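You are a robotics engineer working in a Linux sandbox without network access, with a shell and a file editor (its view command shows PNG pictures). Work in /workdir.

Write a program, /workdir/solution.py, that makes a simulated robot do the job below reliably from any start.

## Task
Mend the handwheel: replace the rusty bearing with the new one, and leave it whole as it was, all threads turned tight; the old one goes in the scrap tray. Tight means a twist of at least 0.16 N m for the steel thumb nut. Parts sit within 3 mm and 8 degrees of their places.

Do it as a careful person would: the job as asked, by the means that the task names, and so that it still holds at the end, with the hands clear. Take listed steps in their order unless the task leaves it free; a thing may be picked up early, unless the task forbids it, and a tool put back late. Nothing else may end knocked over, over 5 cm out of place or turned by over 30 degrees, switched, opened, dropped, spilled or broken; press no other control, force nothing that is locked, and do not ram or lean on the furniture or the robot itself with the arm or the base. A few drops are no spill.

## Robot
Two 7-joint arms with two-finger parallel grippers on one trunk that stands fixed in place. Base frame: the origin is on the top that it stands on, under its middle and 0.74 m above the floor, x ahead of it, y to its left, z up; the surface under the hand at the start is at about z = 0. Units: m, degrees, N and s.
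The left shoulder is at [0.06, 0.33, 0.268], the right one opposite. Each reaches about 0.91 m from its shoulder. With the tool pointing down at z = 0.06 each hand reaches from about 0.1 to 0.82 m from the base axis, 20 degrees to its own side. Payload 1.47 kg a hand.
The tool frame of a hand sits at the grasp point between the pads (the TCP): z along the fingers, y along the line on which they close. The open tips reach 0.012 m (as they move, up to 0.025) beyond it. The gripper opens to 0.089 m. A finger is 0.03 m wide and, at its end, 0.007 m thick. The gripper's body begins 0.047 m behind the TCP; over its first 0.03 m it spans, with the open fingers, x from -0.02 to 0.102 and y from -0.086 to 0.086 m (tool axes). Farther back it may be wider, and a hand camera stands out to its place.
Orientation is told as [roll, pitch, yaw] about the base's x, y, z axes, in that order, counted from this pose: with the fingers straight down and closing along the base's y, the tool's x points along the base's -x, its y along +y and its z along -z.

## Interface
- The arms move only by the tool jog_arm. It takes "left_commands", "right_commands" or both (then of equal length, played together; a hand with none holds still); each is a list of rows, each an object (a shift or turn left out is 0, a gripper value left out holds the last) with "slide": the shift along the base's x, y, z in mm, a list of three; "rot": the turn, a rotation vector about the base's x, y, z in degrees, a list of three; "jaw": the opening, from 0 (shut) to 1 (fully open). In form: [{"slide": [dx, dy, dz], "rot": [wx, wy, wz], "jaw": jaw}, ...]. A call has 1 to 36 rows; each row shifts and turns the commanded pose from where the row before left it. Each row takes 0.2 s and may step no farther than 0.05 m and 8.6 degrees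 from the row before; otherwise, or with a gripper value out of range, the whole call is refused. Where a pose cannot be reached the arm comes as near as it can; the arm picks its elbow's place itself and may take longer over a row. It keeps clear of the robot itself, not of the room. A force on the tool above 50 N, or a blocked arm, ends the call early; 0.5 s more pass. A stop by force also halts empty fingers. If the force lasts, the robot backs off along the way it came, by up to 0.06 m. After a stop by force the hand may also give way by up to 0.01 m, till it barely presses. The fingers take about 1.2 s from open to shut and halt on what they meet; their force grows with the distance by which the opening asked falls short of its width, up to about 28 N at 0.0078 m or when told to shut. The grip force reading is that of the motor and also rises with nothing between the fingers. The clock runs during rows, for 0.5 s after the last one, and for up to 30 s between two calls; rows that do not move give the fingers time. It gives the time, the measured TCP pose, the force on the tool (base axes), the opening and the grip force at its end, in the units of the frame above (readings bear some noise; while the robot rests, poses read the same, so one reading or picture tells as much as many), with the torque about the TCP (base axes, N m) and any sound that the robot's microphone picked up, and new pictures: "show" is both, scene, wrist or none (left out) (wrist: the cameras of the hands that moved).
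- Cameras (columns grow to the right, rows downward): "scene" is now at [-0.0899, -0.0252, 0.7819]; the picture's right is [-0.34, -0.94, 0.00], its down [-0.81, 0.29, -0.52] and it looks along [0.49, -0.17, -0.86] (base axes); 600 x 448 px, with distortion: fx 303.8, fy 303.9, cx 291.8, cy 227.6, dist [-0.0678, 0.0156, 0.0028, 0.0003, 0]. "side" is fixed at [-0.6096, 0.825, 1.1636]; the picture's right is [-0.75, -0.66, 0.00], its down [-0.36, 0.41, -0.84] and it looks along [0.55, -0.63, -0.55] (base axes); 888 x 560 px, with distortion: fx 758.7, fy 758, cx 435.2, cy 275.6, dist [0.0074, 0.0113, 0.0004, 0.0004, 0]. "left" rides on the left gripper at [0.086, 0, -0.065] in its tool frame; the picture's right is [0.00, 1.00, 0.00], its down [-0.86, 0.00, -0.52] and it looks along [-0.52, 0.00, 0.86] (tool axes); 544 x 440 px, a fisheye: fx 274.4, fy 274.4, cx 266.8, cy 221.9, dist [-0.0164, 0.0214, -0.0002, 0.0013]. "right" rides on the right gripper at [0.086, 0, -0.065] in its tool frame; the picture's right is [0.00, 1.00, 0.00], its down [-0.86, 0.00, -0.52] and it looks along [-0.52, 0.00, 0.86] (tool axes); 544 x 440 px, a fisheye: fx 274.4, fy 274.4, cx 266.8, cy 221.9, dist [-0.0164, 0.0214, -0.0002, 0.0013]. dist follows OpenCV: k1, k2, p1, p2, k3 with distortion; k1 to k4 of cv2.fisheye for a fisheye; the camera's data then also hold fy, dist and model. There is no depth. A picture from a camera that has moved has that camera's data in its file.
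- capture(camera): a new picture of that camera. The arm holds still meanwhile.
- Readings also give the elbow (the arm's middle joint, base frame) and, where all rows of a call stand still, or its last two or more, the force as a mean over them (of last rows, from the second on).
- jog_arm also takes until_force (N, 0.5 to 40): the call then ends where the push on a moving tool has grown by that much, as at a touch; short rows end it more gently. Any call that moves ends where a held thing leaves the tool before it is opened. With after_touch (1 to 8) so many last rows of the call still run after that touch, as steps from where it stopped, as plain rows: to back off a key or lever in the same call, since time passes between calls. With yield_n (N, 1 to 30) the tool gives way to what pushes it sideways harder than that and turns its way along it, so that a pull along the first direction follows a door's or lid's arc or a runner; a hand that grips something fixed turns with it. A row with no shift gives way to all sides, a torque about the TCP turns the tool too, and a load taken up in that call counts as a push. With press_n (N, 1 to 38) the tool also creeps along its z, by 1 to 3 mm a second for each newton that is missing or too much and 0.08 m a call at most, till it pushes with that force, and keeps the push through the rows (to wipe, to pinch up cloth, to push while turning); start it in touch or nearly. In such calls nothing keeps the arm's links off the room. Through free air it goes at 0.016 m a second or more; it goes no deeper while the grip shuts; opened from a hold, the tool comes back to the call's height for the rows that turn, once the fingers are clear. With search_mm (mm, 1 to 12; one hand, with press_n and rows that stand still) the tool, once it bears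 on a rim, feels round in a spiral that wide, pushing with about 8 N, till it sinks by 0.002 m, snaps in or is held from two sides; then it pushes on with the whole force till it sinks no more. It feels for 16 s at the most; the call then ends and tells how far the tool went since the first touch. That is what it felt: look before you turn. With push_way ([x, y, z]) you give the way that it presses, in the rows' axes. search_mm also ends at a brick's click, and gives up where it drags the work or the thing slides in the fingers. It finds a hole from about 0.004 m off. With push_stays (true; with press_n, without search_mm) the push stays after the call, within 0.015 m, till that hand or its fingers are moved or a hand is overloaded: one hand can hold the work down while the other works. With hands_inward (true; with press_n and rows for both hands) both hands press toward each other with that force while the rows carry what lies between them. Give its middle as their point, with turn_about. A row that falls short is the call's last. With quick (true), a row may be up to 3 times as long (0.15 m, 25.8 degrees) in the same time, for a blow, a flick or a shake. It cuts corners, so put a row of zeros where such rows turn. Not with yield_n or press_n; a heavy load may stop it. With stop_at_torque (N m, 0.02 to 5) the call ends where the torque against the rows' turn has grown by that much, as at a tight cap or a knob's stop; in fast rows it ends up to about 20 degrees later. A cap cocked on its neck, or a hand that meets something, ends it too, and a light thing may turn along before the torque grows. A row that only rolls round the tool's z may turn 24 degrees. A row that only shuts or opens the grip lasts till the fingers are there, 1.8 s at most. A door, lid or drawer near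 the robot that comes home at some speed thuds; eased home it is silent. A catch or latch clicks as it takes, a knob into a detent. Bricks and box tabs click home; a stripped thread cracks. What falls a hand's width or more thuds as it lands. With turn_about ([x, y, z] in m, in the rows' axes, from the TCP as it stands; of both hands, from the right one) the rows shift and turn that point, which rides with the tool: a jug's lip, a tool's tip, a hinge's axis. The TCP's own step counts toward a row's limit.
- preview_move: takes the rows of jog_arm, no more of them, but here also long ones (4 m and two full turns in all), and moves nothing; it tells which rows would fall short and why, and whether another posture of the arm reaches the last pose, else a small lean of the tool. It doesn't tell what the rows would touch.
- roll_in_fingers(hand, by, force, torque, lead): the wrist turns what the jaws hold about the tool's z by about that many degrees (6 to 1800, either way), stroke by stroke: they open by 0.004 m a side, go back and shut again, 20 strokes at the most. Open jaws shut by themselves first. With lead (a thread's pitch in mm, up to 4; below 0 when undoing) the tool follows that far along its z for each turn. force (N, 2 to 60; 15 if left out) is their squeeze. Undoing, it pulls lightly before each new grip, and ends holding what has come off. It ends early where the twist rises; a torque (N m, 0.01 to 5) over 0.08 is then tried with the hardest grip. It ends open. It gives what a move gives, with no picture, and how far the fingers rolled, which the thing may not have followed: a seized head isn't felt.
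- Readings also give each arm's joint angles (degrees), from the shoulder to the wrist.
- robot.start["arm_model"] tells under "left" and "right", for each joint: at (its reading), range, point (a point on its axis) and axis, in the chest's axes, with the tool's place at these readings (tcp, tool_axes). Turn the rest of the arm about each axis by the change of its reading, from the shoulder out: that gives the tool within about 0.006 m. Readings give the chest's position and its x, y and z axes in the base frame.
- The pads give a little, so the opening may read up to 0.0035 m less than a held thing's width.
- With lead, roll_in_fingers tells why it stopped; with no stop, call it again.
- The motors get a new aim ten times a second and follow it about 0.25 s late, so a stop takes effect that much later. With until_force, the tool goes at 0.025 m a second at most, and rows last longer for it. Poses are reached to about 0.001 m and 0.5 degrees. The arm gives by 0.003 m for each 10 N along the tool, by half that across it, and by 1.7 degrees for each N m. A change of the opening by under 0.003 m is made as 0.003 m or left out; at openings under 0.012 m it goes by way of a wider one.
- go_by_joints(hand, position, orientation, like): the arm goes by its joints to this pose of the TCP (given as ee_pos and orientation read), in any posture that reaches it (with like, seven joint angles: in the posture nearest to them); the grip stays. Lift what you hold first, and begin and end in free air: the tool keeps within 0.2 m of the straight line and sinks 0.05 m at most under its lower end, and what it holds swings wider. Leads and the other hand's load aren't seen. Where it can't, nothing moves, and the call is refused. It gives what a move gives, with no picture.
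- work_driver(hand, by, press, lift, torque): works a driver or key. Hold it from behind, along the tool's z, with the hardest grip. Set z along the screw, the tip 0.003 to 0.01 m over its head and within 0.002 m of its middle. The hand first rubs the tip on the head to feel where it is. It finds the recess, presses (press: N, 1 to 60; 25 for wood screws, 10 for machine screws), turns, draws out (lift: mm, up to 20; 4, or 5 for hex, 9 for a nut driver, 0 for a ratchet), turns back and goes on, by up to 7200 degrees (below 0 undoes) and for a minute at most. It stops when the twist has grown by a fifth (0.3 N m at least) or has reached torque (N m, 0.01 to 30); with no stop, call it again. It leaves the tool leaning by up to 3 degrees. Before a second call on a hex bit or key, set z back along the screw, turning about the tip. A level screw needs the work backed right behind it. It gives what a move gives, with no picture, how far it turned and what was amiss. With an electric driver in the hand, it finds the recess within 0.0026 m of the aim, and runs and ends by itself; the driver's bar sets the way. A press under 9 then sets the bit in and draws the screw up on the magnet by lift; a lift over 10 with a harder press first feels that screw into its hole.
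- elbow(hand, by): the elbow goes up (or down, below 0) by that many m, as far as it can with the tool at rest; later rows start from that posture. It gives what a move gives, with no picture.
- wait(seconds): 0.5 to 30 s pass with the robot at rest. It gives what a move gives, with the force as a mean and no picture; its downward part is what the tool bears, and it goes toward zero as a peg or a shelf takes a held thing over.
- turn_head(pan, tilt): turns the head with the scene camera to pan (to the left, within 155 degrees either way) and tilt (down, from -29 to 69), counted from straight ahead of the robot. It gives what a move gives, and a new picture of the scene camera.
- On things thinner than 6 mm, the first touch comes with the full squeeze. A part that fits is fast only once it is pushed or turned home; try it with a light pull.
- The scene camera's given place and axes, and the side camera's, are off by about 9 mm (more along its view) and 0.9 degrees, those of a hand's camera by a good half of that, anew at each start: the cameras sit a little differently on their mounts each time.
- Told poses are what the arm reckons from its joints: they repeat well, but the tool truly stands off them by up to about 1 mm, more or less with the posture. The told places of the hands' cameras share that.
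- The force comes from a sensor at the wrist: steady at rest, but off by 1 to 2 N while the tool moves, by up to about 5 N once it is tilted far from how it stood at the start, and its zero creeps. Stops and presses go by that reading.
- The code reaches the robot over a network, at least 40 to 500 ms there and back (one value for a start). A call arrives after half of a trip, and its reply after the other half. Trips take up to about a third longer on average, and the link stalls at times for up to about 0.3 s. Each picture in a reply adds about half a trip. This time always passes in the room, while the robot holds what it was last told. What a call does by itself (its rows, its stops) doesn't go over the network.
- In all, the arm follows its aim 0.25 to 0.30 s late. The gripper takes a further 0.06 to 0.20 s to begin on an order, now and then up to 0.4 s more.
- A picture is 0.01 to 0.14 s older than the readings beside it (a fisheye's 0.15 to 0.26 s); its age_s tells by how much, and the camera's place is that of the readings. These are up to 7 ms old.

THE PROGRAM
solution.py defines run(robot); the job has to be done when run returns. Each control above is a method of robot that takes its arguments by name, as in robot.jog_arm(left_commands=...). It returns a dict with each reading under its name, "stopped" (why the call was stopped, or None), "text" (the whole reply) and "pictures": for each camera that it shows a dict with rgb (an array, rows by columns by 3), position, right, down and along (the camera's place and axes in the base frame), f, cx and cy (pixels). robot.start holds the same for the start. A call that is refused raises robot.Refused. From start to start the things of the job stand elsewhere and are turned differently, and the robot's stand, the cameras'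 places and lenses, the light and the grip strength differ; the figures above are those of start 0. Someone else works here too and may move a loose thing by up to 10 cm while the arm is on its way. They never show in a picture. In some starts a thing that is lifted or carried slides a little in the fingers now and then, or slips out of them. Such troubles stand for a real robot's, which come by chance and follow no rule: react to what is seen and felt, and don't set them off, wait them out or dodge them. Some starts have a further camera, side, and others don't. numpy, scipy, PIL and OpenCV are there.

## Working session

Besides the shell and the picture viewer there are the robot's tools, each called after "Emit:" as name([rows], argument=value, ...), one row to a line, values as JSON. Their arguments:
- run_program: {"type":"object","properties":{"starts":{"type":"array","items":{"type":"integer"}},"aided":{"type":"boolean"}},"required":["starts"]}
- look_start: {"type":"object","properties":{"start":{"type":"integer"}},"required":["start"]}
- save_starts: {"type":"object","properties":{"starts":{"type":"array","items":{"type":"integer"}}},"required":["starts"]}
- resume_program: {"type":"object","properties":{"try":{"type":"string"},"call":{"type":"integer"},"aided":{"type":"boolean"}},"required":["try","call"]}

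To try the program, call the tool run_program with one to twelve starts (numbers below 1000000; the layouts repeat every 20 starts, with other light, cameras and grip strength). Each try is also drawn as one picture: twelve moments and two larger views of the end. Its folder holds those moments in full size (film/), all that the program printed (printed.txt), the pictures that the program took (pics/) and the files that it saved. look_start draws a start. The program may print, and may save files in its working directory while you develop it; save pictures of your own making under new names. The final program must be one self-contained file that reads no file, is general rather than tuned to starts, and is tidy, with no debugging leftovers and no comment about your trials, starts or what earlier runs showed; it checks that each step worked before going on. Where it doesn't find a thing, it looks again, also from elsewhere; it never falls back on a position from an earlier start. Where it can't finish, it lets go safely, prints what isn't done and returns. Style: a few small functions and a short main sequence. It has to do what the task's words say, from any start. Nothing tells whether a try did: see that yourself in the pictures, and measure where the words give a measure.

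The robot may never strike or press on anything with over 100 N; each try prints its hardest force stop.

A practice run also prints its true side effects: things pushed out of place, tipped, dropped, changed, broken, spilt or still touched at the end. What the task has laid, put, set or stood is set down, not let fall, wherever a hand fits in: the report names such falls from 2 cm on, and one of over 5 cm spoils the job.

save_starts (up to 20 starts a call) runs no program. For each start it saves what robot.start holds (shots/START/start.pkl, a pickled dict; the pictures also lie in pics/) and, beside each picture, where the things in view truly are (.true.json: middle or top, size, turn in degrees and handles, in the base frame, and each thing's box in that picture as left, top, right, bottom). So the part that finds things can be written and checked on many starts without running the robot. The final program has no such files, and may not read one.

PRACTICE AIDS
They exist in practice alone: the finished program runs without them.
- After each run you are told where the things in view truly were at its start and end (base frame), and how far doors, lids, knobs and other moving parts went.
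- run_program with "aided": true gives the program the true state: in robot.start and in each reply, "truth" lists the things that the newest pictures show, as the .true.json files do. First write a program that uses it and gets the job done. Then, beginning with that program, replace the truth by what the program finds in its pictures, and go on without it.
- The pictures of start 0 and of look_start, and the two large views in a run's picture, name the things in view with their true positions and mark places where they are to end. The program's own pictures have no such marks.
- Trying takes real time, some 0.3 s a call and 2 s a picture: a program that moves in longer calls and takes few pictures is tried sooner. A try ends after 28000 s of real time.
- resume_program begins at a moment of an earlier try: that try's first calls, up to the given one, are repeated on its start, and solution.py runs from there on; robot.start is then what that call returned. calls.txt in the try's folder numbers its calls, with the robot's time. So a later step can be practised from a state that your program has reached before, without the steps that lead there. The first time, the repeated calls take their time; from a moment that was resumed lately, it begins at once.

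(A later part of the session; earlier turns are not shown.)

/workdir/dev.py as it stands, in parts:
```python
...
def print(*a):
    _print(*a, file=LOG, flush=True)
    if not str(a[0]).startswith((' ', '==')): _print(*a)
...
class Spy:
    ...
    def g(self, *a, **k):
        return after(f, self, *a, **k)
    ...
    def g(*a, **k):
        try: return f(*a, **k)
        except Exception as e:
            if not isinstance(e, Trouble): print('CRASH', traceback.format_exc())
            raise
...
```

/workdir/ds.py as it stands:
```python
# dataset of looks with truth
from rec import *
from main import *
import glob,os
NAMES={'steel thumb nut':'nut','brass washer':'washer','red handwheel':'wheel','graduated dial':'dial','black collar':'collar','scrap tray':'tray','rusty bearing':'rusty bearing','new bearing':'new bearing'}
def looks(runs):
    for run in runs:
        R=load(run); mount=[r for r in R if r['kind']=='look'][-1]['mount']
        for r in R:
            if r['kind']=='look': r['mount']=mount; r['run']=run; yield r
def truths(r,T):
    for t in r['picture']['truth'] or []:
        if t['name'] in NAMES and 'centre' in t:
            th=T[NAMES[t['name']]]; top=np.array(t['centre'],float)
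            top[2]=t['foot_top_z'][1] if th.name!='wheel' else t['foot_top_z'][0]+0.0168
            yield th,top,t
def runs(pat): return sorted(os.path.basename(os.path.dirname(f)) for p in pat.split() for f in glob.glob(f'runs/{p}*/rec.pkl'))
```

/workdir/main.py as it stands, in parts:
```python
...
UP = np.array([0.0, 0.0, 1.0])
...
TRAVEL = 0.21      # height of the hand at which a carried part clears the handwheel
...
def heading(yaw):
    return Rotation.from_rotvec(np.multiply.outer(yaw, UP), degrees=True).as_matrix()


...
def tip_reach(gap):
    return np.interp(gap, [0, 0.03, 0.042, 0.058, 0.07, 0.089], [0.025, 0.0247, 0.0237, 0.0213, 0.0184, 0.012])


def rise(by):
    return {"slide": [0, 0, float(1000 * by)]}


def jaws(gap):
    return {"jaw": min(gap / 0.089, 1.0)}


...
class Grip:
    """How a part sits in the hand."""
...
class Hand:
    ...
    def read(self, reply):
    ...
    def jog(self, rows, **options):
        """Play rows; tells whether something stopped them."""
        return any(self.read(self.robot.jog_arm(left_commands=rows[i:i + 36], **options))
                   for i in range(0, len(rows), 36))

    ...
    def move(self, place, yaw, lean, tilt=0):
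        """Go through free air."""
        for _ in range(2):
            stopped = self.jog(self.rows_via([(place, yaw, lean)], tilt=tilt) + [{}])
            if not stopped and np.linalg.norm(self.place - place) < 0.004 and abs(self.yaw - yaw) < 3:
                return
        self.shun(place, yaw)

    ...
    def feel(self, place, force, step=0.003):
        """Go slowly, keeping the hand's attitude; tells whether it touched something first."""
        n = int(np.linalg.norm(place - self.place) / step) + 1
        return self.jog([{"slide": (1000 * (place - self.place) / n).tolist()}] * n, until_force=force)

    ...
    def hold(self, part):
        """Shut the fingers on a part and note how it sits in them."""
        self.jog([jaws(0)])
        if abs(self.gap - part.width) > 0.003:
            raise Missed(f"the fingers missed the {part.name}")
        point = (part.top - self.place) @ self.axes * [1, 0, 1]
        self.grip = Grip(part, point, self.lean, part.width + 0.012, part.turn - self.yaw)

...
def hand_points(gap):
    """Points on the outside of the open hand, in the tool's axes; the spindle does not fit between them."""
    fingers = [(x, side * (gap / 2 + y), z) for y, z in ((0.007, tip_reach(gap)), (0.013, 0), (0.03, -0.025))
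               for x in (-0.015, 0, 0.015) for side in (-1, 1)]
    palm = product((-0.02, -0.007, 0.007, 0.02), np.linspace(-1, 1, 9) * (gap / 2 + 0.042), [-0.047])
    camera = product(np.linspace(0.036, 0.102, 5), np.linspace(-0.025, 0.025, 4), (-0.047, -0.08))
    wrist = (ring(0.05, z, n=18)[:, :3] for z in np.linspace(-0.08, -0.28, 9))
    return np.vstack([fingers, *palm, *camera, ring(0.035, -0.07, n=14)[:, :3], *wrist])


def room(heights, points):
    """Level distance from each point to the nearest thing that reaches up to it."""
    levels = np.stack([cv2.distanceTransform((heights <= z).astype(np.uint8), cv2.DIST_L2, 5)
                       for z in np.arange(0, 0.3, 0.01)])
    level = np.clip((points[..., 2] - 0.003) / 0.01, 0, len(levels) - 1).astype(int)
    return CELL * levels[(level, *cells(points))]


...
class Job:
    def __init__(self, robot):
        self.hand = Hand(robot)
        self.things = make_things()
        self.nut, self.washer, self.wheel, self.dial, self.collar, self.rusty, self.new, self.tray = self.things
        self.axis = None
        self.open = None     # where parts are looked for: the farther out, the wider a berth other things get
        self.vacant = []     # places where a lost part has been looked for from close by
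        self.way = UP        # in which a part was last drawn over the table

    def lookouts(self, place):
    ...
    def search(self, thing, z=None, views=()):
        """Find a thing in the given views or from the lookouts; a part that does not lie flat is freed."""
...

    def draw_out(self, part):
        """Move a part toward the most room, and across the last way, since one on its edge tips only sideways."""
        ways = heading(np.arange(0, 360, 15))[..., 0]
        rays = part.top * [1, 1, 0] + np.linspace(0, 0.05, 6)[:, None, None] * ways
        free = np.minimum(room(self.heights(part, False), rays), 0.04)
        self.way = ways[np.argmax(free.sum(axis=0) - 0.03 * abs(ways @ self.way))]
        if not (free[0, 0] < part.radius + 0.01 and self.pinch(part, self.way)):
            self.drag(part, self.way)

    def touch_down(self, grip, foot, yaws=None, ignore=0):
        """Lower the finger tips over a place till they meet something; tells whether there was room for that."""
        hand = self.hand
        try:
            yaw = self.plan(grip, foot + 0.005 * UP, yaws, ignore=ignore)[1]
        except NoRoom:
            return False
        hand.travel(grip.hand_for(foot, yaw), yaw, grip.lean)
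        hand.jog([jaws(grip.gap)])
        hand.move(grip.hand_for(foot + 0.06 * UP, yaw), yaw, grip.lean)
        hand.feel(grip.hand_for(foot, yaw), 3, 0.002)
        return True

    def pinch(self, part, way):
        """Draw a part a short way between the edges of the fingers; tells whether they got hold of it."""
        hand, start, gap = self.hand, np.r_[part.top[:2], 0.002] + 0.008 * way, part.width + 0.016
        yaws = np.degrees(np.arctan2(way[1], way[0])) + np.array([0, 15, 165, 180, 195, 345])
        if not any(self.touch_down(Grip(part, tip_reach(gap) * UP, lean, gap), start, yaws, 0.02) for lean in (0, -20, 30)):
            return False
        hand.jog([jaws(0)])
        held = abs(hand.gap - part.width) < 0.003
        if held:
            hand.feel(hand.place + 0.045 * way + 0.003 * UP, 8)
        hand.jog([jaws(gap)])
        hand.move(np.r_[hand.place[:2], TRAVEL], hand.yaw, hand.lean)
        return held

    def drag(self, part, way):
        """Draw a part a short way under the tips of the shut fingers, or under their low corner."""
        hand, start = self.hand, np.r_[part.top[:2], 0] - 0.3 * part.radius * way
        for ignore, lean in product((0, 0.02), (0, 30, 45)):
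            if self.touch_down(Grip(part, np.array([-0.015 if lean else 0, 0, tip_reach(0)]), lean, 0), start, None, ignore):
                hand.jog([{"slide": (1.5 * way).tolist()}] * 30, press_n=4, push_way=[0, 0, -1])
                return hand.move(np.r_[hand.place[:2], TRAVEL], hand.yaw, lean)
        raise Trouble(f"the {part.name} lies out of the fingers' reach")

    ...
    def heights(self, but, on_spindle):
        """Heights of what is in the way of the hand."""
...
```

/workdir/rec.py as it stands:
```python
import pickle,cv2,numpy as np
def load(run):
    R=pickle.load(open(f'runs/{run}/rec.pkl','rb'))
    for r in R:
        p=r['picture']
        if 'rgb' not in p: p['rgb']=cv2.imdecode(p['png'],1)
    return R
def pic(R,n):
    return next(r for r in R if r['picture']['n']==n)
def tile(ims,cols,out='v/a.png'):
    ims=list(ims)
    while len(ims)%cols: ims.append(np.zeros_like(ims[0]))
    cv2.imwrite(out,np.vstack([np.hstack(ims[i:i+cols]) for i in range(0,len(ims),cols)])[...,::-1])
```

```bash
cd /workdir && tac runs/036_start43/log.txt | sed '/^PUT/q' | tac | grep -v "^  #.*g0.0[0-9]* J\[[^]]*\] *$" | grep -v "^== \(reach\|recover\)" | sed 's/ J\[[^]]*\]//; s/ z \[[^]]*\]//g; s/stopped in row \([0-9]*\) (left hand): /S\1 /; s/left hand out of reach.*//' | awk '!/LOCATE/ || ($0 ~ /m0\.(6[5-9]|[7-9])|m1\./)' | grep -v elb0 | cut -c1-190 | head -90
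```

```text
PUT nut plate TRUE [0.291, 0.103, 0.012] yaw -70.0 tilt 32
Trying again: TEST.
== search nut
 LOCATE nut #411 [0.3    0.1025 0.0175] -> [0.2939 0.1046 0.0175] -220.1 m0.93 TRUE [0.291, 0.103, 0.012] yaw -70.0 tilt 32
Trying again: the hand finds no room round the nut.
== free nut
== pinch nut 
== drag nut 
 PLAN nut [0.2897 0.107  0.005 ] yaw 61 swing -75 0.9s
  #423 718s jog30 until_force=3 p[0.2939, 0.1133, 0.0519] o[0.1, 44.9, 60.9] F[0.1, -0.3, 0.2] M[0.06, -0.05, 0.0] g0.0000 S20 TOUCH; the commanded pose now lies on the row's line, as far al
== search nut
 LOCATE nut #430 [0.3    0.1025 0.0175] -> [0.2941 0.107  0.0175] -220.1 m0.91 TRUE [0.291, 0.103, 0.012] yaw -52.0 tilt 38
Trying again: the hand finds no room round the nut.
== free nut
== pinch nut 
== drag nut 
 PLAN nut [0.2917 0.1028 0.005 ] yaw 61 swing -75 0.9s
  #441 750s jog31 until_force=3 p[0.2957, 0.1084, 0.0519] o[-0.2, 44.7, 60.6] F[0.7, -0.1, 0.5] M[0.08, -0.03, -0.01] g0.0000 S21 TOUCH; the commanded pose now lies on the row's line, as far
== search nut
 LOCATE nut #448 [0.3    0.1025 0.0175] -> [0.2944 0.1065 0.0175] -220.1 m0.91 TRUE [0.291, 0.104, 0.012] yaw -52.0 tilt 38
Trying again: the hand finds no room round the nut.
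== free nut
== pinch nut 
== drag nut 
 PLAN nut [0.2902 0.1089 0.005 ] yaw 61 swing -75 1.3s
  #459 783s jog30 until_force=3 p[0.2945, 0.115, 0.0505] o[0.1, 45.0, 61.2] F[0.4, 0.0, 0.6] M[0.09, -0.04, -0.02] g0.0000 S21 TOUCH; the commanded pose now lies on the row's line, as far al
== search nut
 LOCATE nut #466 [0.3    0.1    0.0175] -> [0.2933 0.1009 0.0175] -220.1 m0.93 TRUE [0.29, 0.099, 0.012] yaw -47.0 tilt 34
Trying again: the hand finds no room round the nut.
== free nut
== pinch nut 
== drag nut 
 PLAN nut [0.2887 0.0996 0.005 ] yaw 60 swing -75 0.9s
  #477 815s jog31 until_force=3 p[0.2923, 0.1053, 0.0532] o[-0.3, 44.9, 59.7] F[0.4, -0.1, 0.6] M[0.08, -0.06, 0.0] g0.0000 S21 TOUCH; the commanded pose now lies on the row's line, as far a
== search nut
 LOCATE nut #484 [0.3    0.1    0.0175] -> [0.2931 0.101  0.0175] -220.1 m0.93 TRUE [0.29, 0.099, 0.012] yaw -47.0 tilt 34
Trying again: the hand finds no room round the nut.
== free nut
== pinch nut 
 PLAN nut [0.2988 0.0953 0.007 ] yaw 120 swing -15 0.7s
  #495 849s jog31 until_force=3 p[0.2991, 0.095, 0.0392] o[0.1, 0.1, 120.1] F[0.3, -0.6, 0.2] M[0.09, 0.04, 0.0] g0.0479 S26 TOUCH; the commanded pose now lies on the row's line, as far alon
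  #496 851s jog1  jaw0.000 p[0.302, 0.0944, 0.0465] o[-0.4, 0.3, 120.2] F[1.8, 0.5, 5.6] M[0.15, -0.12, 0.0] g0.0158 stops so far: 1, the hardest at 50 N S1 the force on the tool passed its 
  #497 853s jog1  jaw0.048 p[0.3036, 0.0952, 0.0492] o[-0.8, 0.3, 120.3] F[0.2, -0.6, 0.2] M[0.1, 0.05, -0.01] g0.0479 stops so far: 1, the hardest at 50 N
  #498 855s jog7  p[0.3005, 0.0952, 0.2065] o[0.6, 0.2, 120.4] F[0.2, -0.4, -0.2] M[0.07, 0.03, -0.01] g0.0479 stops so far: 1, the hardest at 50 N
  #499 856s jog2  p[0.3034, 0.0951, 0.2103] o[0.1, 0.3, 119.9] F[0.2, -0.5, 0.1] M[0.08, 0.04, -0.01] g0.0479 stops so far: 1, the hardest at 50 N
== drag nut 
 PLAN nut [0.2897 0.1044 0.005 ] yaw 61 swing -75 0.5s
  #502 860s jog11  p[0.2941, 0.1103, 0.2101] o[-0.1, 45.0, 60.5] F[0.4, -0.7, 0.7] M[0.17, -0.04, -0.06] g0.0479 stops so far: 1, the hardest at 50 N
  #504 864s jog1  jaw0.000 p[0.2938, 0.1101, 0.2101] o[0.0, 45.0, 60.6] F[0.2, -0.9, 0.2] M[0.14, -0.04, -0.04] g0.0000 stops so far: 1, the hardest at 50 N
  #505 866s jog6  p[0.2933, 0.1104, 0.0878] o[0.3, 45.1, 60.7] F[0.5, -0.7, 0.6] M[0.15, -0.03, -0.07] g0.0000 stops so far: 1, the hardest at 50 N
  #506 871s jog30 until_force=3 p[0.2937, 0.11, 0.0448] o[0.3, 45.1, 60.7] F[0.8, -0.9, 0.7] M[0.1, -0.02, -0.06] g0.0000 stops so far: 1, the hardest at 50 N S24 TOUCH; the commanded pose n
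  #507 878s jog30 press_n=4 p[0.3262, 0.0777, 0.0448] o[0.4, 45.1, 60.7] F[-1.6, 1.1, 4.2] M[0.07, -0.05, 0.01] g0.0000 stops so far: 1, the hardest at 50 N
  #508 880s jog7  p[0.3263, 0.0779, 0.2089] o[0.0, 44.8, 60.7] F[0.0, -0.7, 0.2] M[0.11, -0.05, -0.02] g0.0000 stops so far: 1, the hardest at 50 N
  #509 882s jog1  jaw0.048 p[0.3263, 0.0779, 0.2089] o[0.0, 44.9, 60.7] F[0.0, -0.7, 0.0] M[0.1, -0.04, -0.01] g0.0479 stops so far: 1, the hardest at 50 N
== search nut
  #511 884s jog5  p[0.3257, 0.0775, 0.31] o[0.0, 44.8, 60.7] F[-0.2, -0.4, 0.5] M[0.1, -0.09, 0.01] g0.0479 stops so far: 1, the hardest at 50 N
  #512 885s jog4  p[0.3805, 0.0594, 0.3107] o[0.0, 24.9, 49.8] F[0.1, -0.4, -0.1] M[0.08, -0.01, -0.02] g0.0479 stops so far: 1, the hardest at 50 N
 LOCATE nut #513 [0.3225 0.0675 0.0175] -> [0.3221 0.0672 0.0175] -220.1 m0.96 TRUE [0.322, 0.067, 0.009] yaw -47.0 tilt 0
  #514 887s jog1  jaw0.048 p[0.3804, 0.0598, 0.3106] o[-0.1, 25.0, 49.9] F[0.3, -0.3, -0.2] M[0.06, 0.02, -0.03] g0.0479 stops so far: 1, the hardest at 50 N
 PLAN nut [0.3221 0.0672 0.0175] yaw 30 swing -105 0.5s
  #517 889s jog5  p[0.3221, 0.0675, 0.3097] o[0.1, 0.1, 29.8] F[0.0, -0.2, 0.2] M[0.04, 0.02, -0.01] g0.0479 stops so far: 1, the hardest at 50 N
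  #518 891s jog5  p[0.3218, 0.0676, 0.2098] o[0.0, 0.0, 29.9] F[-0.2, -0.1, 0.2] M[0.05, -0.02, -0.01] g0.0479 stops so far: 1, the hardest at 50 N
 LOCATE nut #519 [0.3221 0.0672 0.0175] -> [0.3228 0.0661 0.0175] -220.1 m1.00 TRUE [0.322, 0.067, 0.009] yaw -47.0 tilt 0
  #520 893s jog6  p[0.3231, 0.0662, 0.0683] o[0.0, 0.0, 29.9] F[-0.3, -0.4, 0.3] M[0.07, -0.04, 0.0] g0.0479 stops so far: 1, the hardest at 50 N
 LOCATE nut #521 [0.3228 0.0661 0.0175] -> [0.3221 0.0662 0.0175] -220.1 m1.00 TRUE [0.322, 0.067, 0.009] yaw -47.0 tilt 0
  #522 895s jog2  p[0.322, 0.0661, 0.0542] o[0.0, 0.0, 29.9] F[-0.1, -0.7, 0.1] M[0.12, -0.01, 0.0] g0.0479 stops so far: 1, the hardest at 50 N
  #523 896s jog4 until_force=5 p[0.3226, 0.0658, 0.0344] o[0.0, 0.0, 29.9] F[0.4, -0.6, 0.3] M[0.09, 0.07, -0.01] g0.0479 stops so far: 1, the hardest at 50 N
  #524 898s jog2 until_force=4 p[0.3218, 0.0661, 0.0286] o[0.0, 0.0, 29.9] F[0.3, -0.5, 0.2] M[0.08, 0.05, -0.01] g0.0479 stops so far: 1, the hardest at 50 N
  #525 899s jog1  jaw0.000 p[0.3217, 0.0662, 0.0286] o[0.0, 0.0, 29.9] F[0.1, -0.3, 0.0] M[0.05, 0.02, 0.0] g0.0313 stops so far: 1, the hardest at 50 N
== lift nut
  #526 902s jog8  p[0.3213, 0.0663, 0.2104] o[0.0, 0.0, 29.9] F[0.0, -0.5, -0.6] M[0.08, 0.01, -0.01] g0.0313 stops so far: 1, the hardest at 50 N
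== park nut
 PLAN nut [ 0.22   -0.01    0.0175] yaw 100 swing -15 1.8s
  #529 905s jog10  p[0.2215, -0.0105, 0.2105] o[-0.2, 0.1, 100.6] F[0.2, -0.3, 0.3] M[0.05, 0.03, 0.0] g0.0000 heard: thud stops so far: 1, the hardest at 50 N S10 the held thing left the to
Trying again: the nut slipped out of the fingers.
  #530 907s jog1  jaw0.048 p[0.2215, -0.0105, 0.2104] o[-0.2, 0.1, 100.7] F[0.1, -0.4, 0.2] M[0.06, 0.02, -0.01] g0.0482 stops so far: 1, the hardest at 50 N
== search nut
  #532 909s jog5  p[0.2217, -0.0104, 0.3099] o[-0.2, 0.1, 100.7] F[-0.2, -0.2, 0.0] M[0.04, -0.02, 0.0] g0.0482 stops so far: 1, the hardest at 50 N
  #533 912s jog10  p[0.2998, -0.0002, 0.3106] o[0.0, 24.9, 35.8] F[0.2, -0.7, -0.1] M[0.11, 0.0, -0.05] g0.0482 stops so far: 1, the hardest at 50 N
 LOCATE nut #534 [ 0.165  -0.015   0.0175] -> [ 0.1635 -0.0158  0.0175] -149.4 m1.00 TRUE [0.163, -0.016, 0.009] yaw 177.0 tilt 180
  #535 913s jog1  jaw0.048 p[0.2998, -0.0001, 0.3106] o[0.0, 24.8, 35.9] F[0.0, -0.7, -0.1] M[0.11, -0.02, -0.05] g0.0482 stops so far: 1, the hardest at 50 N
 PLAN nut [ 0.1635 -0.0158  0.0175] yaw 137 swing 30 0.5s
  #538 916s jog5  p[0.2998, 0.0005, 0.2092] o[0.1, 24.8, 35.9] F[0.2, -0.4, 0.3] M[0.1, -0.02, -0.04] g0.0482 stops so far: 1, the hardest at 50 N
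  #539 919s jog14  p[0.1631, -0.0167, 0.2108] o[0.0, 0.4, 136.5] F[-0.3, -0.4, 0.4] M[0.08, -0.03, -0.01] g0.0482 stops so far: 1, the hardest at 50 N
 LOCATE nut #540 [ 0.1635 -0.0158  0.0175] -> [ 0.1641 -0.0164  0.0175] -149.4 m1.00 TRUE [0.163, -0.016, 0.009] yaw 177.0 tilt 180
  #541 922s jog6  p[0.1638, -0.0164, 0.0681] o[-0.2, -0.2, 136.9] F[-0.2, -0.8, 0.1] M[0.14, -0.03, -0.01] g0.0482 stops so far: 1, the hardest at 50 N
 LOCATE nut #542 [ 0.1641 -0.0164  0.0175] -> [ 0.1659 -0.0182  0.0175] -149.4 m0.83 TRUE [0.163, -0.016, 0.009] yaw 177.0 tilt 180
  #543 923s jog2  p[0.1636, -0.0151, 0.0544] o[0.5, 0.0, 136.4] F[-0.1, -0.3, 0.4] M[0.06, -0.02, -0.01] g0.0482 stops so far: 1, the hardest at 50 N
  #544 925s jog4 until_force=5 p[0.1623, -0.0151, 0.0344] o[0.5, 0.0, 136.4] F[0.0, -0.1, 0.5] M[0.03, 0.0, 0.0] g0.0482 stops so far: 1, the hardest at 50 N
  #545 926s jog2 until_force=4 p[0.1634, -0.0156, 0.0287] o[0.5, 0.1, 136.4] F[-0.2, -0.5, 0.2] M[0.09, -0.04, -0.01] g0.0482 stops so far: 1, the hardest at 50 N
```

View /workdir/runs/036_start49/film.png

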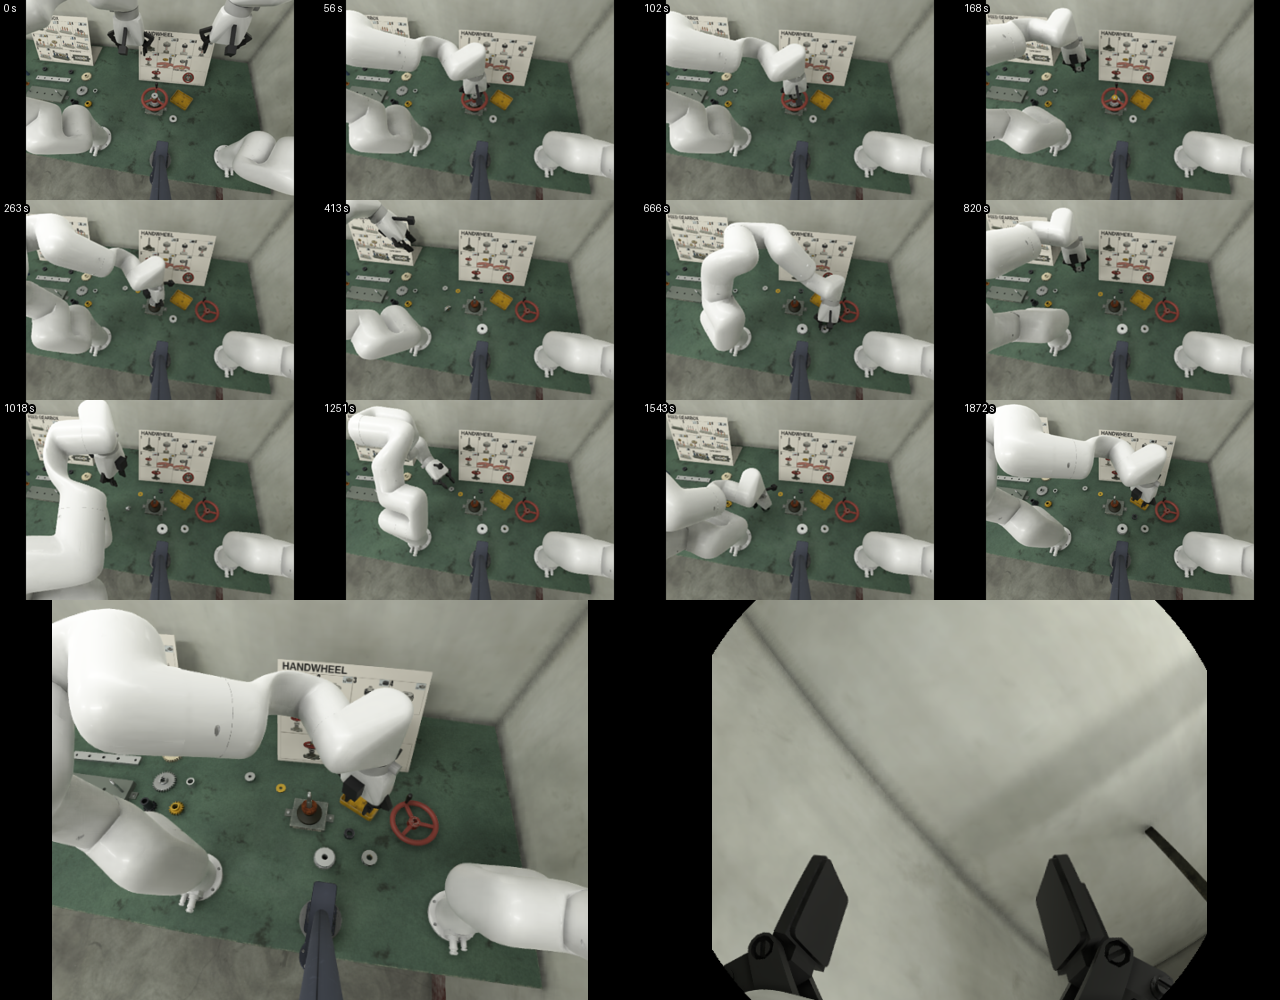

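```bash
cd /workdir && sed -n '/#545 926s/,$p' runs/036_start43/log.txt | sed 's/ stops so far: [0-9]*, the hardest at [0-9]* N//; s/ J\[[^]]*\]//; s/ z \[[^]]*\]//g; s/stopped in row \([0-9]*\) (left hand): /S\1 /; s/left hand out of reach.*//; s/; the commanded.*//' | awk '!/LOCATE/ || ($0 ~ /m0\.(6[5-9]|[7-9])|m1\./)' | grep -v "elb0\|^== \(reach\|recover\)" | awk '!/^  #/ || /jaw0.000|TOUCH|thud|S[0-9]/' | cut -c1-170 | head -60
```

```text
  #546 928s jog1  jaw0.000 p[0.1633, -0.0152, 0.0284] o[0.5, 0.0, 136.4] F[-0.2, -0.4, 0.3] M[0.07, -0.04, 0.01] g0.0313
== take_afresh nut 
== lift nut
== park nut
 PLAN nut [0.36   0.39   0.0175] yaw 86 swing -105 4.3s
 GRIP nut #553 point [-0.3  0.  10.9] fit [-0.3 -0.  10.7] 0.0  lean 0.0 -> 0.0 m0.66 top [0.3597 0.3899 0.1994] TRUE [0.36, 0.39, 0.19] yaw 127.0 tilt 179 OFF [-0.1 -0.2
  #555 943s jog18 until_force=3 p[0.36, 0.3898, 0.0284] o[-0.2, 0.1, 86.3] F[-0.1, -0.1, 0.5] M[0.12, 0.06, -0.01] g0.0313 S18 TOUCH
== turn_over nut 
  #560 954s jog1  jaw0.000 p[0.36, 0.3855, 0.0311] o[0.1, -25.0, 86.4] F[0.2, -0.6, 0.4] M[0.08, 0.05, 0.02] g0.0313
  #566 967s jog23 until_force=3 p[0.3615, 0.4109, 0.024] o[-0.1, 65.3, 85.9] F[0.2, -0.6, 0.6] M[0.07, -0.03, 0.03] g0.0313 S16 TOUCH
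  #571 978s jog1  jaw0.000 p[0.3591, 0.3728, 0.0318] o[0.0, -24.9, 86.3] F[-0.5, -0.7, 0.8] M[0.06, 0.02, -0.01] g0.0310
  #577 992s jog23 until_force=3 p[0.3616, 0.4065, 0.0249] o[-0.3, 65.2, 86.3] F[-0.3, -0.8, 1.0] M[0.13, -0.06, 0.05] g0.0310 S21 TOUCH
Trying again: the nut lay upside down.
== search nut
 LOCATE nut #586 [0.36   0.39   0.0175] -> [0.3598 0.3901 0.0175] -200.0 m0.99 TRUE [0.361, 0.39, 0.009] yaw -109.0 tilt 0
== unwind
 PLAN nut [0.3598 0.3901 0.0175] yaw 236 swing 45 8.0s
 LOCATE nut #594 [0.3598 0.3901 0.0175] -> [0.361  0.3903 0.0175] -200.0 m1.00 TRUE [0.361, 0.39, 0.009] yaw -109.0 tilt 0
 LOCATE nut #596 [0.361  0.3903 0.0175] -> [0.3608 0.3914 0.0175] -200.0 m1.00 TRUE [0.361, 0.39, 0.009] yaw -109.0 tilt 0
  #600 1028s jog1  jaw0.000 p[0.3615, 0.3914, 0.0282] o[0.1, -0.2, -124.0] F[0.3, -0.8, 0.3] M[0.13, 0.05, 0.0] g0.0310
== lift nut
== park nut
 PLAN nut [ 0.22   -0.01    0.0175] yaw 100 swing -15 1.7s
  #604 1033s jog18  p[0.3301, 0.3032, 0.2104] o[0.1, 0.0, -153.9] F[0.5, -0.8, 0.3] M[0.14, 0.09, 0.0] g0.0000 heard: thud S4 the held thing left the tool
Trying again: the nut slipped out of the fingers.
== search nut
 SPOT nut 0.35 [0.35   0.3625 0.005 ] TRUE [0.343, 0.347, 0.009] yaw -124.0 tilt 0
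 SPOT nut 0.12 [0.355  0.3575 0.021 ] TRUE [0.343, 0.347, 0.009] yaw -124.0 tilt 0
 SPOT nut 0.33 [-0.0075  0.2975  0.013 ] TRUE [0.343, 0.347, 0.009] yaw -124.0 tilt 0
 SPOT nut 0.26 [0.205  0.1825 0.013 ] TRUE [0.343, 0.347, 0.009] yaw -124.0 tilt 0
 SPOT nut 0.01 [0.1875 0.2175 0.037 ] TRUE [0.343, 0.347, 0.009] yaw -124.0 tilt 0
 SPOT nut 0.25 [0.45  0.325 0.013] TRUE [0.343, 0.347, 0.009] yaw -124.0 tilt 0
 SPOT nut 0.0 [0.4125 0.3325 0.037 ] TRUE [0.343, 0.347, 0.009] yaw -124.0 tilt 0
 SPOT nut 0.19 [0.205 0.06  0.013] TRUE [0.343, 0.347, 0.009] yaw -124.0 tilt 0
 SPOT nut 0.0 [0.1825 0.07   0.021 ] TRUE [0.343, 0.347, 0.009] yaw -124.0 tilt 0
FAILED the nut is nowhere to be seen TRUE [0.343, 0.347, 0.009] yaw -124.0 tilt 0
```

```bash
cd /workdir && tac runs/036_start41/log.txt | sed '/^PUT/q' | tac | grep "SPOT\|^==\|Trying\|FAILED\|TOUCH\|press_n\|jaw0.000" | sed 's/ J\[.*//; s/ z \[[^]]*\]//g' | cut -c1-150 | head -50
```

```text
Trying again: TEST.
== recover collar
== search collar
 SPOT collar 0.49 [0.22  0.105 0.021] TRUE [0.219, 0.101, 0.015] yaw 130.0 tilt 90
 SPOT collar 0.45 [0.2175 0.1025 0.021 ] TRUE [0.219, 0.101, 0.015] yaw 130.0 tilt 90
== free collar
== drag collar 
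  #579 858s jog1  jaw0.000 p[0.2119, 0.1027, 0.2095] o[0.1, 0.1, 123.8] F[-0.1, 0.4, -0.1] M[-0.07, -0.02, 0.01] g0.0000
  #581 864s jog31 until_force=3 p[0.2133, 0.1028, 0.054] o[-0.1, -0.1, 124.1] F[-0.1, -0.2, 1.3] M[-0.06, -0.02, 0.0] g0.0000
  #582 871s jog30 press_n=4 p[0.258, 0.1022, 0.0539] o[0.0, -0.2, 124.1] F[-2.5, 0.3, 5.8] M[-0.06, 0.03, 0.01] g0.0000
 SPOT collar 0.48 [0.26   0.1075 0.021 ]  TRUE [0.257, 0.104, 0.015] yaw 130.0 tilt 90
 SPOT collar 0.46 [0.2575 0.105  0.021 ] TRUE [0.257, 0.104, 0.015] yaw 130.0 tilt 90
== free collar
== drag collar 
  #642 952s jog1  jaw0.000 p[0.2568, 0.1004, 0.2097] o[-0.1, 0.1, 130.8] F[-0.3, 0.3, -0.1] M[-0.05, -0.04, 0.0] g0.0000
  #644 958s jog31 until_force=3 p[0.2573, 0.1, 0.0534] o[0.0, 0.1, 130.8] F[-0.1, 0.5, 0.2] M[-0.08, -0.04, 0.01] g0.0000
  #645 965s jog30 press_n=4 p[0.258, 0.1448, 0.0535] o[0.0, 0.2, 130.7] F[-0.7, -0.7, 4.7] M[-0.07, -0.03, 0.0] g0.0000
 SPOT collar 0.48 [0.2625 0.1475 0.029 ] TRUE [0.259, 0.146, 0.015] yaw 130.0 tilt 90
 SPOT collar 0.46 [0.2575 0.1475 0.021 ] TRUE [0.259, 0.146, 0.015] yaw 130.0 tilt 90
== free collar
== drag collar 
  #706 1047s jog1  jaw0.000 p[0.2531, 0.1471, 0.2106] o[0.0, -0.2, 136.9] F[-0.4, 0.2, -0.1] M[-0.04, -0.07, 0.0] g0.0000
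  #708 1053s jog30 until_force=3 p[0.2533, 0.147, 0.0535] o[-0.1, -0.1, 136.5] F[0.0, 0.3, 0.0] M[-0.06, -0.02, 0.01] g0.0000
  #709 1059s jog30 press_n=4 p[0.2979, 0.1467, 0.0535] o[-0.1, -0.1, 136.5] F[-1.6, 1.0, 3.7] M[-0.11, 0.0, 0.0] g0.0000
 SPOT collar 0.47 [0.305  0.1475 0.029 ]  TRUE [0.301, 0.146, 0.015] yaw 130.0 tilt 90
 SPOT collar 0.46 [0.3    0.1475 0.021 ] TRUE [0.301, 0.146, 0.015] yaw 130.0 tilt 90
== free collar
== drag collar 
  #770 1139s jog1  jaw0.000 p[0.3002, 0.1426, 0.21] o[0.1, 0.1, 142.5] F[-0.2, 0.5, -0.2] M[-0.09, -0.05, 0.01] g0.0000
  #772 1145s jog30 until_force=3 p[0.3005, 0.1429, 0.0534] o[0.1, -0.2, 142.0] F[0.0, 0.5, 0.2] M[-0.05, -0.03, 0.01] g0.0000
  #773 1151s jog30 press_n=4 p[0.3005, 0.1871, 0.0534] o[0.2, 0.0, 142.0] F[-0.6, -1.8, 5.0] M[-0.08, -0.04, 0.01] g0.0000
FAILED the collar is nowhere to be seen TRUE [0.301, 0.146, 0.015] yaw 130.0 tilt 90
```

```bash
cd /workdir && cat > t35.py <<'EOF'
from ds import *
import sys
R=load(sys.argv[1]); last=None
for r in R:
    if r['kind']=='look':
        for t in r['picture']['truth'] or []:
            if t['name']==sys.argv[2] and 'centre' in t:
                c=np.array(t['centre'])
                if last is None or np.linalg.norm(c-last)>0.003: print(r['picture']['n'],c,t['yaw'],t['tilt']); last=c
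EOF
python3 t35.py 036_start43 'scrap tray'; sed -n '/Trying again: the nut slipped/,/== reach washer/p' runs/036_start43/log.txt | head -120 | sed 's/ stops so far: [0-9]*, the hardest at [0-9]* N//; s/ J\[[^]]*\]//; s/ z \[[^]]*\]//g; s/stopped in row \([0-9]*\) (left hand): /S\1 /; s/left hand out of reach.*//; s/; the commanded.*//' | awk '!/LOCATE/ || ($0 ~ /m0\.(6[5-9]|[7-9])|m1\./)' | grep -v "elb0\|^== \(reach\|recover\)" | awk '!/^  #/ || /jaw0.000|TOUCH|thud|S[0-9]/' | cut -c1-170 | head -50
```

```text
7 [ 0.171 -0.125  0.012] 178.0 0
110 [0.27  0.371 0.193] 75.0 1
113 [0.27  0.372 0.012] 75.0 0
136 [0.258 0.283 0.012] 71.0 0
155 [0.256 0.279 0.012] 69.0 0
Trying again: the nut slipped out of the fingers.
== search nut
 LOCATE nut #91 [ 0.2    -0.06    0.0175] -> [ 0.1987 -0.0611  0.0175] 76.9 m0.99 TRUE [0.198, -0.061, 0.009] yaw 180.0 tilt 180
 PLAN nut [ 0.1987 -0.0611  0.0175] yaw 185 swing 75 0.3s
 LOCATE nut #97 [ 0.1987 -0.0611  0.0175] -> [ 0.1991 -0.0608  0.0175] 76.9 m1.00 TRUE [0.198, -0.061, 0.009] yaw 180.0 tilt 180
 LOCATE nut #99 [ 0.1991 -0.0608  0.0175] -> [ 0.2017 -0.0604  0.0175] 76.9 m0.88 TRUE [0.198, -0.061, 0.009] yaw 180.0 tilt 180
  #103 188s jog1  jaw0.000 p[0.1983, -0.0609, 0.0288] o[0.2, 0.2, -175.5] F[0.4, 0.0, -0.3] M[0.07, -0.15, 0.01] g0.0349 
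== take_afresh nut 
== lift nut
== park nut
 PLAN nut [0.32   0.33   0.0175] yaw 75 swing -105 3.6s
 GRIP nut #110 point [-0.7 -0.  11.3] fit [-0.7  0.   8.4] 0.0 SLID lean 0.2 -> 0.2 m0.46 top [0.3194 0.3292 0.202 ] TRUE [0.321, 0.329, 0.19] yaw 67.0 tilt 179 OFF [-0.3
  #112 203s jog18 until_force=3 p[0.3205, 0.3299, 0.0289] o[0.2, 0.2, 75.4] F[-0.1, 0.0, 0.0] M[0.01, -0.03, 0.03] g0.0346 S16 TOUCH
 GRIP nut #113 point [-0.7  0.   8.4] fit [-0.7  0.  10.4] 0.0 SLID lean 0.2 -> 0.2 m0.62 top [0.3206 0.3306 0.0185] TRUE [0.322, 0.331, 0.009] yaw 67.0 tilt 179 OFF [-0.
== turn_over nut 
  #117 213s jog14 until_force=4 p[0.3201, 0.326, 0.0318] o[-0.1, -25.2, 74.9] F[-0.2, -0.3, 0.6] M[0.01, 0.02, -0.01] g0.0439 S14 TOUCH
  #118 219s jog1  jaw0.000 p[0.3194, 0.3257, 0.0327] o[-0.2, -25.1, 75.0] F[-0.7, -1.6, 3.2] M[-0.01, -0.07, 0.06] g0.0346 
  #125 231s jog23 until_force=3 p[0.3258, 0.3516, 0.0474] o[1.3, 64.6, 76.3] F[-0.9, -0.9, -0.6] M[0.12, 0.19, -0.01] g0.0317 S2 TOUCH
  #129 240s jog14 until_force=4 p[0.3171, 0.3143, 0.0486] o[0.0, -24.7, 75.1] F[0.2, -0.6, 1.0] M[0.01, 0.08, 0.01] g0.0479 S10 TOUCH
  #130 242s jog1  jaw0.000 p[0.3161, 0.315, 0.0501] o[0.1, -24.9, 75.1] F[-3.4, 0.9, 6.9] M[0.04, 0.15, -0.05] g0.0032 
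Trying again: the fingers missed the nut.
== search nut
 LOCATE nut #136 [0.335  0.31   0.0175] -> [0.333  0.3083 0.0175] -30.9 m1.00 TRUE [0.333, 0.309, 0.009] yaw 105.0 tilt 180
 PLAN nut [0.333  0.3083 0.0175] yaw 205 swing 30 0.4s
 LOCATE nut #142 [0.333  0.3083 0.0175] -> [0.3339 0.3093 0.0175] -30.9 m1.00 TRUE [0.333, 0.309, 0.009] yaw 105.0 tilt 180
 LOCATE nut #144 [0.3339 0.3093 0.0175] -> [0.3368 0.3107 0.0175] -30.9 m0.88 TRUE [0.333, 0.309, 0.009] yaw 105.0 tilt 180
  #148 267s jog1  jaw0.000 p[0.3338, 0.3093, 0.0293] o[0.2, 0.1, -154.6] F[0.4, 1.9, 1.2] M[0.07, 0.03, -0.04] g0.0313 
== take_afresh nut 
== lift nut
== park nut
 PLAN nut [0.32   0.33   0.0175] yaw 75 swing -105 3.6s
 GRIP nut #155 point [-0.5 -0.  11.8] fit [-0.5  0.  12.1] 0.0  lean 0.1 -> 0.1 m0.58 top [0.3204 0.3304 0.1971] TRUE [0.32, 0.33, 0.188] yaw -27.0 tilt 180 OFF [0.5 0.3 
  #157 280s jog18 until_force=3 p[0.3191, 0.3297, 0.0529] o[-0.1, 0.4, 74.9] F[0.2, -0.3, 0.0] M[0.02, 0.04, 0.0] g0.0313 S5 TOUCH
 GRIP nut #158 point [-0.5  0.  12.1] fit [-0.5  0.  12.4] 0.0  lean 0.1 -> 0.1 m0.60 top [0.3192 0.3301 0.0405] TRUE [0.319, 0.329, 0.032] yaw -28.0 tilt 178 OFF [ 1.1 -
 PLAN nut [0.36   0.39   0.0175] yaw 86 swing -105 5.0s
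 GRIP nut #165 point [-0.5  0.  12.4] fit [-0.5  0.  12.2] 0.0  lean 0.1 -> 0.1 m0.65 top [0.3603 0.3906 0.1978] TRUE [0.36, 0.39, 0.189] yaw -17.0 tilt 179 OFF [ 0.6  0.
  #167 294s jog18 until_force=3 p[0.3617, 0.3893, 0.0291] o[0.1, 0.2, 86.4] F[0.3, -0.5, 0.1] M[0.05, 0.07, 0.0] g0.0313 S18 TOUCH
== turn_over nut 
  #172 304s jog1  jaw0.000 p[0.3604, 0.3859, 0.0301] o[0.1, -24.9, 86.0] F[0.2, 0.4, 0.1] M[0.03, 0.07, 0.0] g0.0313 
  #178 318s jog23 until_force=3 p[0.3632, 0.4112, 0.0242] o[-0.2, 65.0, 86.1] F[0.0, -0.4, 1.3] M[0.14, -0.02, 0.01] g0.0313 S15 TOUCH
  #183 329s jog1  jaw0.000 p[0.3595, 0.3729, 0.032] o[0.0, -24.8, 86.3] F[0.2, -0.5, 0.5] M[0.05, 0.04, 0.0] g0.0313 
  #189 343s jog23 until_force=3 p[0.3627, 0.4054, 0.0265] o[-0.1, 65.2, 86.5] F[0.3, -0.4, 1.3] M[0.13, -0.04, -0.01] g0.0313 S20 TOUCH
Trying again: the nut lay upside down.
== search nut
 LOCATE nut #197 [0.3625 0.39   0.0175] -> [0.3612 0.3893 0.0175] -149.6 m0.99 TRUE [0.362, 0.389, 0.009] yaw 13.0 tilt 0
 PLAN nut [0.3612 0.3893 0.0175] yaw 236 swing 45 0.3s
 LOCATE nut #203 [0.3612 0.3893 0.0175] -> [0.3622 0.3891 0.0175] -149.6 m1.00 TRUE [0.362, 0.389, 0.009] yaw 13.0 tilt 0
```

```bash
cd /workdir && cat > t36.py <<'EOF'
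import re,glob,collections
W={'nut':.032,'washer':.03,'wheel':.034,'dial':.058,'collar':.03,'rusty':.042,'new':.042}
D=collections.defaultdict(list)
for f in glob.glob('runs/0[123]*/log.txt'):
    L=open(f).read().split('\n')
    for i,l in enumerate(L[:-1]):
        if 'jaw0.000' in l and L[i+1].startswith('== lift'):
            n=L[i+1].split()[2]; D[n].append((round(1000*(float(re.search(r' g([0-9.]+)',l)[1])-W[n]),1),f))
for n,v in D.items():
    v.sort(); print(n,len(v),[x[0] for x in v[:4]],v[len(v)//2][0],[x[0] for x in v[-5:]],v[-1][1])
EOF
python3 t36.py
```

```text
washer 224 [-1.3, -1.3, -1.3, -1.3] -0.4 [0.1, 0.1, 0.1, 0.1, 0.1] runs/036_start62/log.txt
wheel 204 [-22.2, -22.2, -22.2, -22.2] -0.1 [0.1, 0.1, 0.1, 0.1, 0.1] runs/033_start57/log.txt
dial 108 [-2.1, -1.7, -1.6, -1.6] -0.9 [0.1, 0.1, 0.1, 0.1, 0.1] runs/018_start33/log.txt
collar 230 [-1.3, -1.2, -1.2, -1.2] -0.4 [0.1, 0.1, 0.1, 0.1, 0.1] runs/036_start49/log.txt
rusty 89 [-1.3, -1.3, -1.2, -1.2] -0.5 [0.0, 0.0, 0.1, 0.1, 0.2] runs/012_start0/log.txt
new 124 [-1.7, -1.7, -1.7, -1.7] -0.4 [0.1, 0.1, 0.1, 0.1, 1.6] runs/035_start47/log.txt
nut 128 [-1.3, -1.3, -1.3, -1.3] -0.7 [0.0, 0.0, 0.0, 0.1, 0.1] runs/019_start37/log.txt
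```

```bash
cd /workdir && cat > p37.py <<'EOF'
s=open('main.py').read()
def rep(a,b):
    global s
    assert s.count(a)==1,(s.count(a),a)
    s=s.replace(a,b)
rep('''    fingers = [(x, side * (gap / 2 + y), z) for y, z in ((0.007, tip_reach(gap)), (0.013, 0), (0.03, -0.025))
               for x in (-0.015, 0, 0.015) for side in (-1, 1)]
''','''    profile = [(-0.005, tip_reach(gap)), (0, tip_reach(gap)), (0.007, tip_reach(gap)), (0.013, 0), (0.03, -0.025)]
    fingers = [(x, side * (gap / 2 + y), z) for y, z in profile for x in (-0.015, 0, 0.015) for side in (-1, 1)]
''')
rep("if abs(self.gap - part.width) > 0.003:\n            raise Missed","if not -0.003 < self.gap - part.width < 0.0015:\n            raise Missed")
rep('''        self.way = UP        # in which a part was last drawn over the table
''','')
a=s.index("    def draw_out(self, part):"); b=s.index("    def touch_down(self, grip")
s=s[:a]+'''    def draw_out(self, part):
        """Move a part a short way toward the most room."""
        ways = heading(np.arange(0, 360, 15))[..., 0]
        free = room(self.heights(part, False), part.top * [1, 1, 0] + np.linspace(0, 0.04, 5)[:, None, None] * ways)
        way = ways[free.sum(axis=0).argmax()]
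        if not self.pinch(part, way, cornered=free[0, 0] < part.radius + 0.01):
            self.drag(part, way)

'''+s[b:]
a=s.index("    def pinch(self, part, way):"); b=s.index("    def drag(self, part, way):")
s=s[:a]+'''    def pinch(self, part, way, cornered):
        """Move a part between the fingers, and tip it off its edge if there is room; tells whether they had it."""
        hand, gap = self.hand, part.width + 0.016
        start = np.r_[part.top[:2], 0] + (0.008 * way if cornered else 0.4 * part.radius * UP)
        yaws = np.degrees(np.arctan2(way[1], way[0])) + np.array([0, 15, 165, 180, 195, 345]) if cornered else None
        grips = (Grip(part, tip_reach(gap) * UP, lean, gap) for lean in (0, -20, 30))
        if not any(self.touch_down(grip, start, yaws, 0.03 * cornered) for grip in grips):
            return False
        hand.jog([rise(0.002), jaws(0)])
        held = part.height / 2 < hand.gap < part.width + 0.0015
        if held and cornered:
            hand.feel(hand.place + 0.045 * way + 0.003 * UP, 8)
        elif held:
            hand.move(hand.place + 0.025 * way + 0.03 * UP, hand.yaw, 27, 27)
            hand.feel(hand.place - 0.04 * UP, 3, 0.002)
        hand.jog([rise(0.003), jaws(gap)] + [rise(0.02)] * 2)
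        hand.move(np.r_[hand.place[:2], TRAVEL], hand.yaw, hand.lean)
        return held

'''+s[b:]
rep("for ignore, lean in product((0, 0.02), (0, 30, 45)):","for ignore, lean in product((0, 0.03), (0, 30, 45)):")
open('main.py','w').write(s)
EOF
python3 p37.py && python3 -c "import main" && cat main.py dev.py test_askew.py > solution.py
```

```text
(no output)
```

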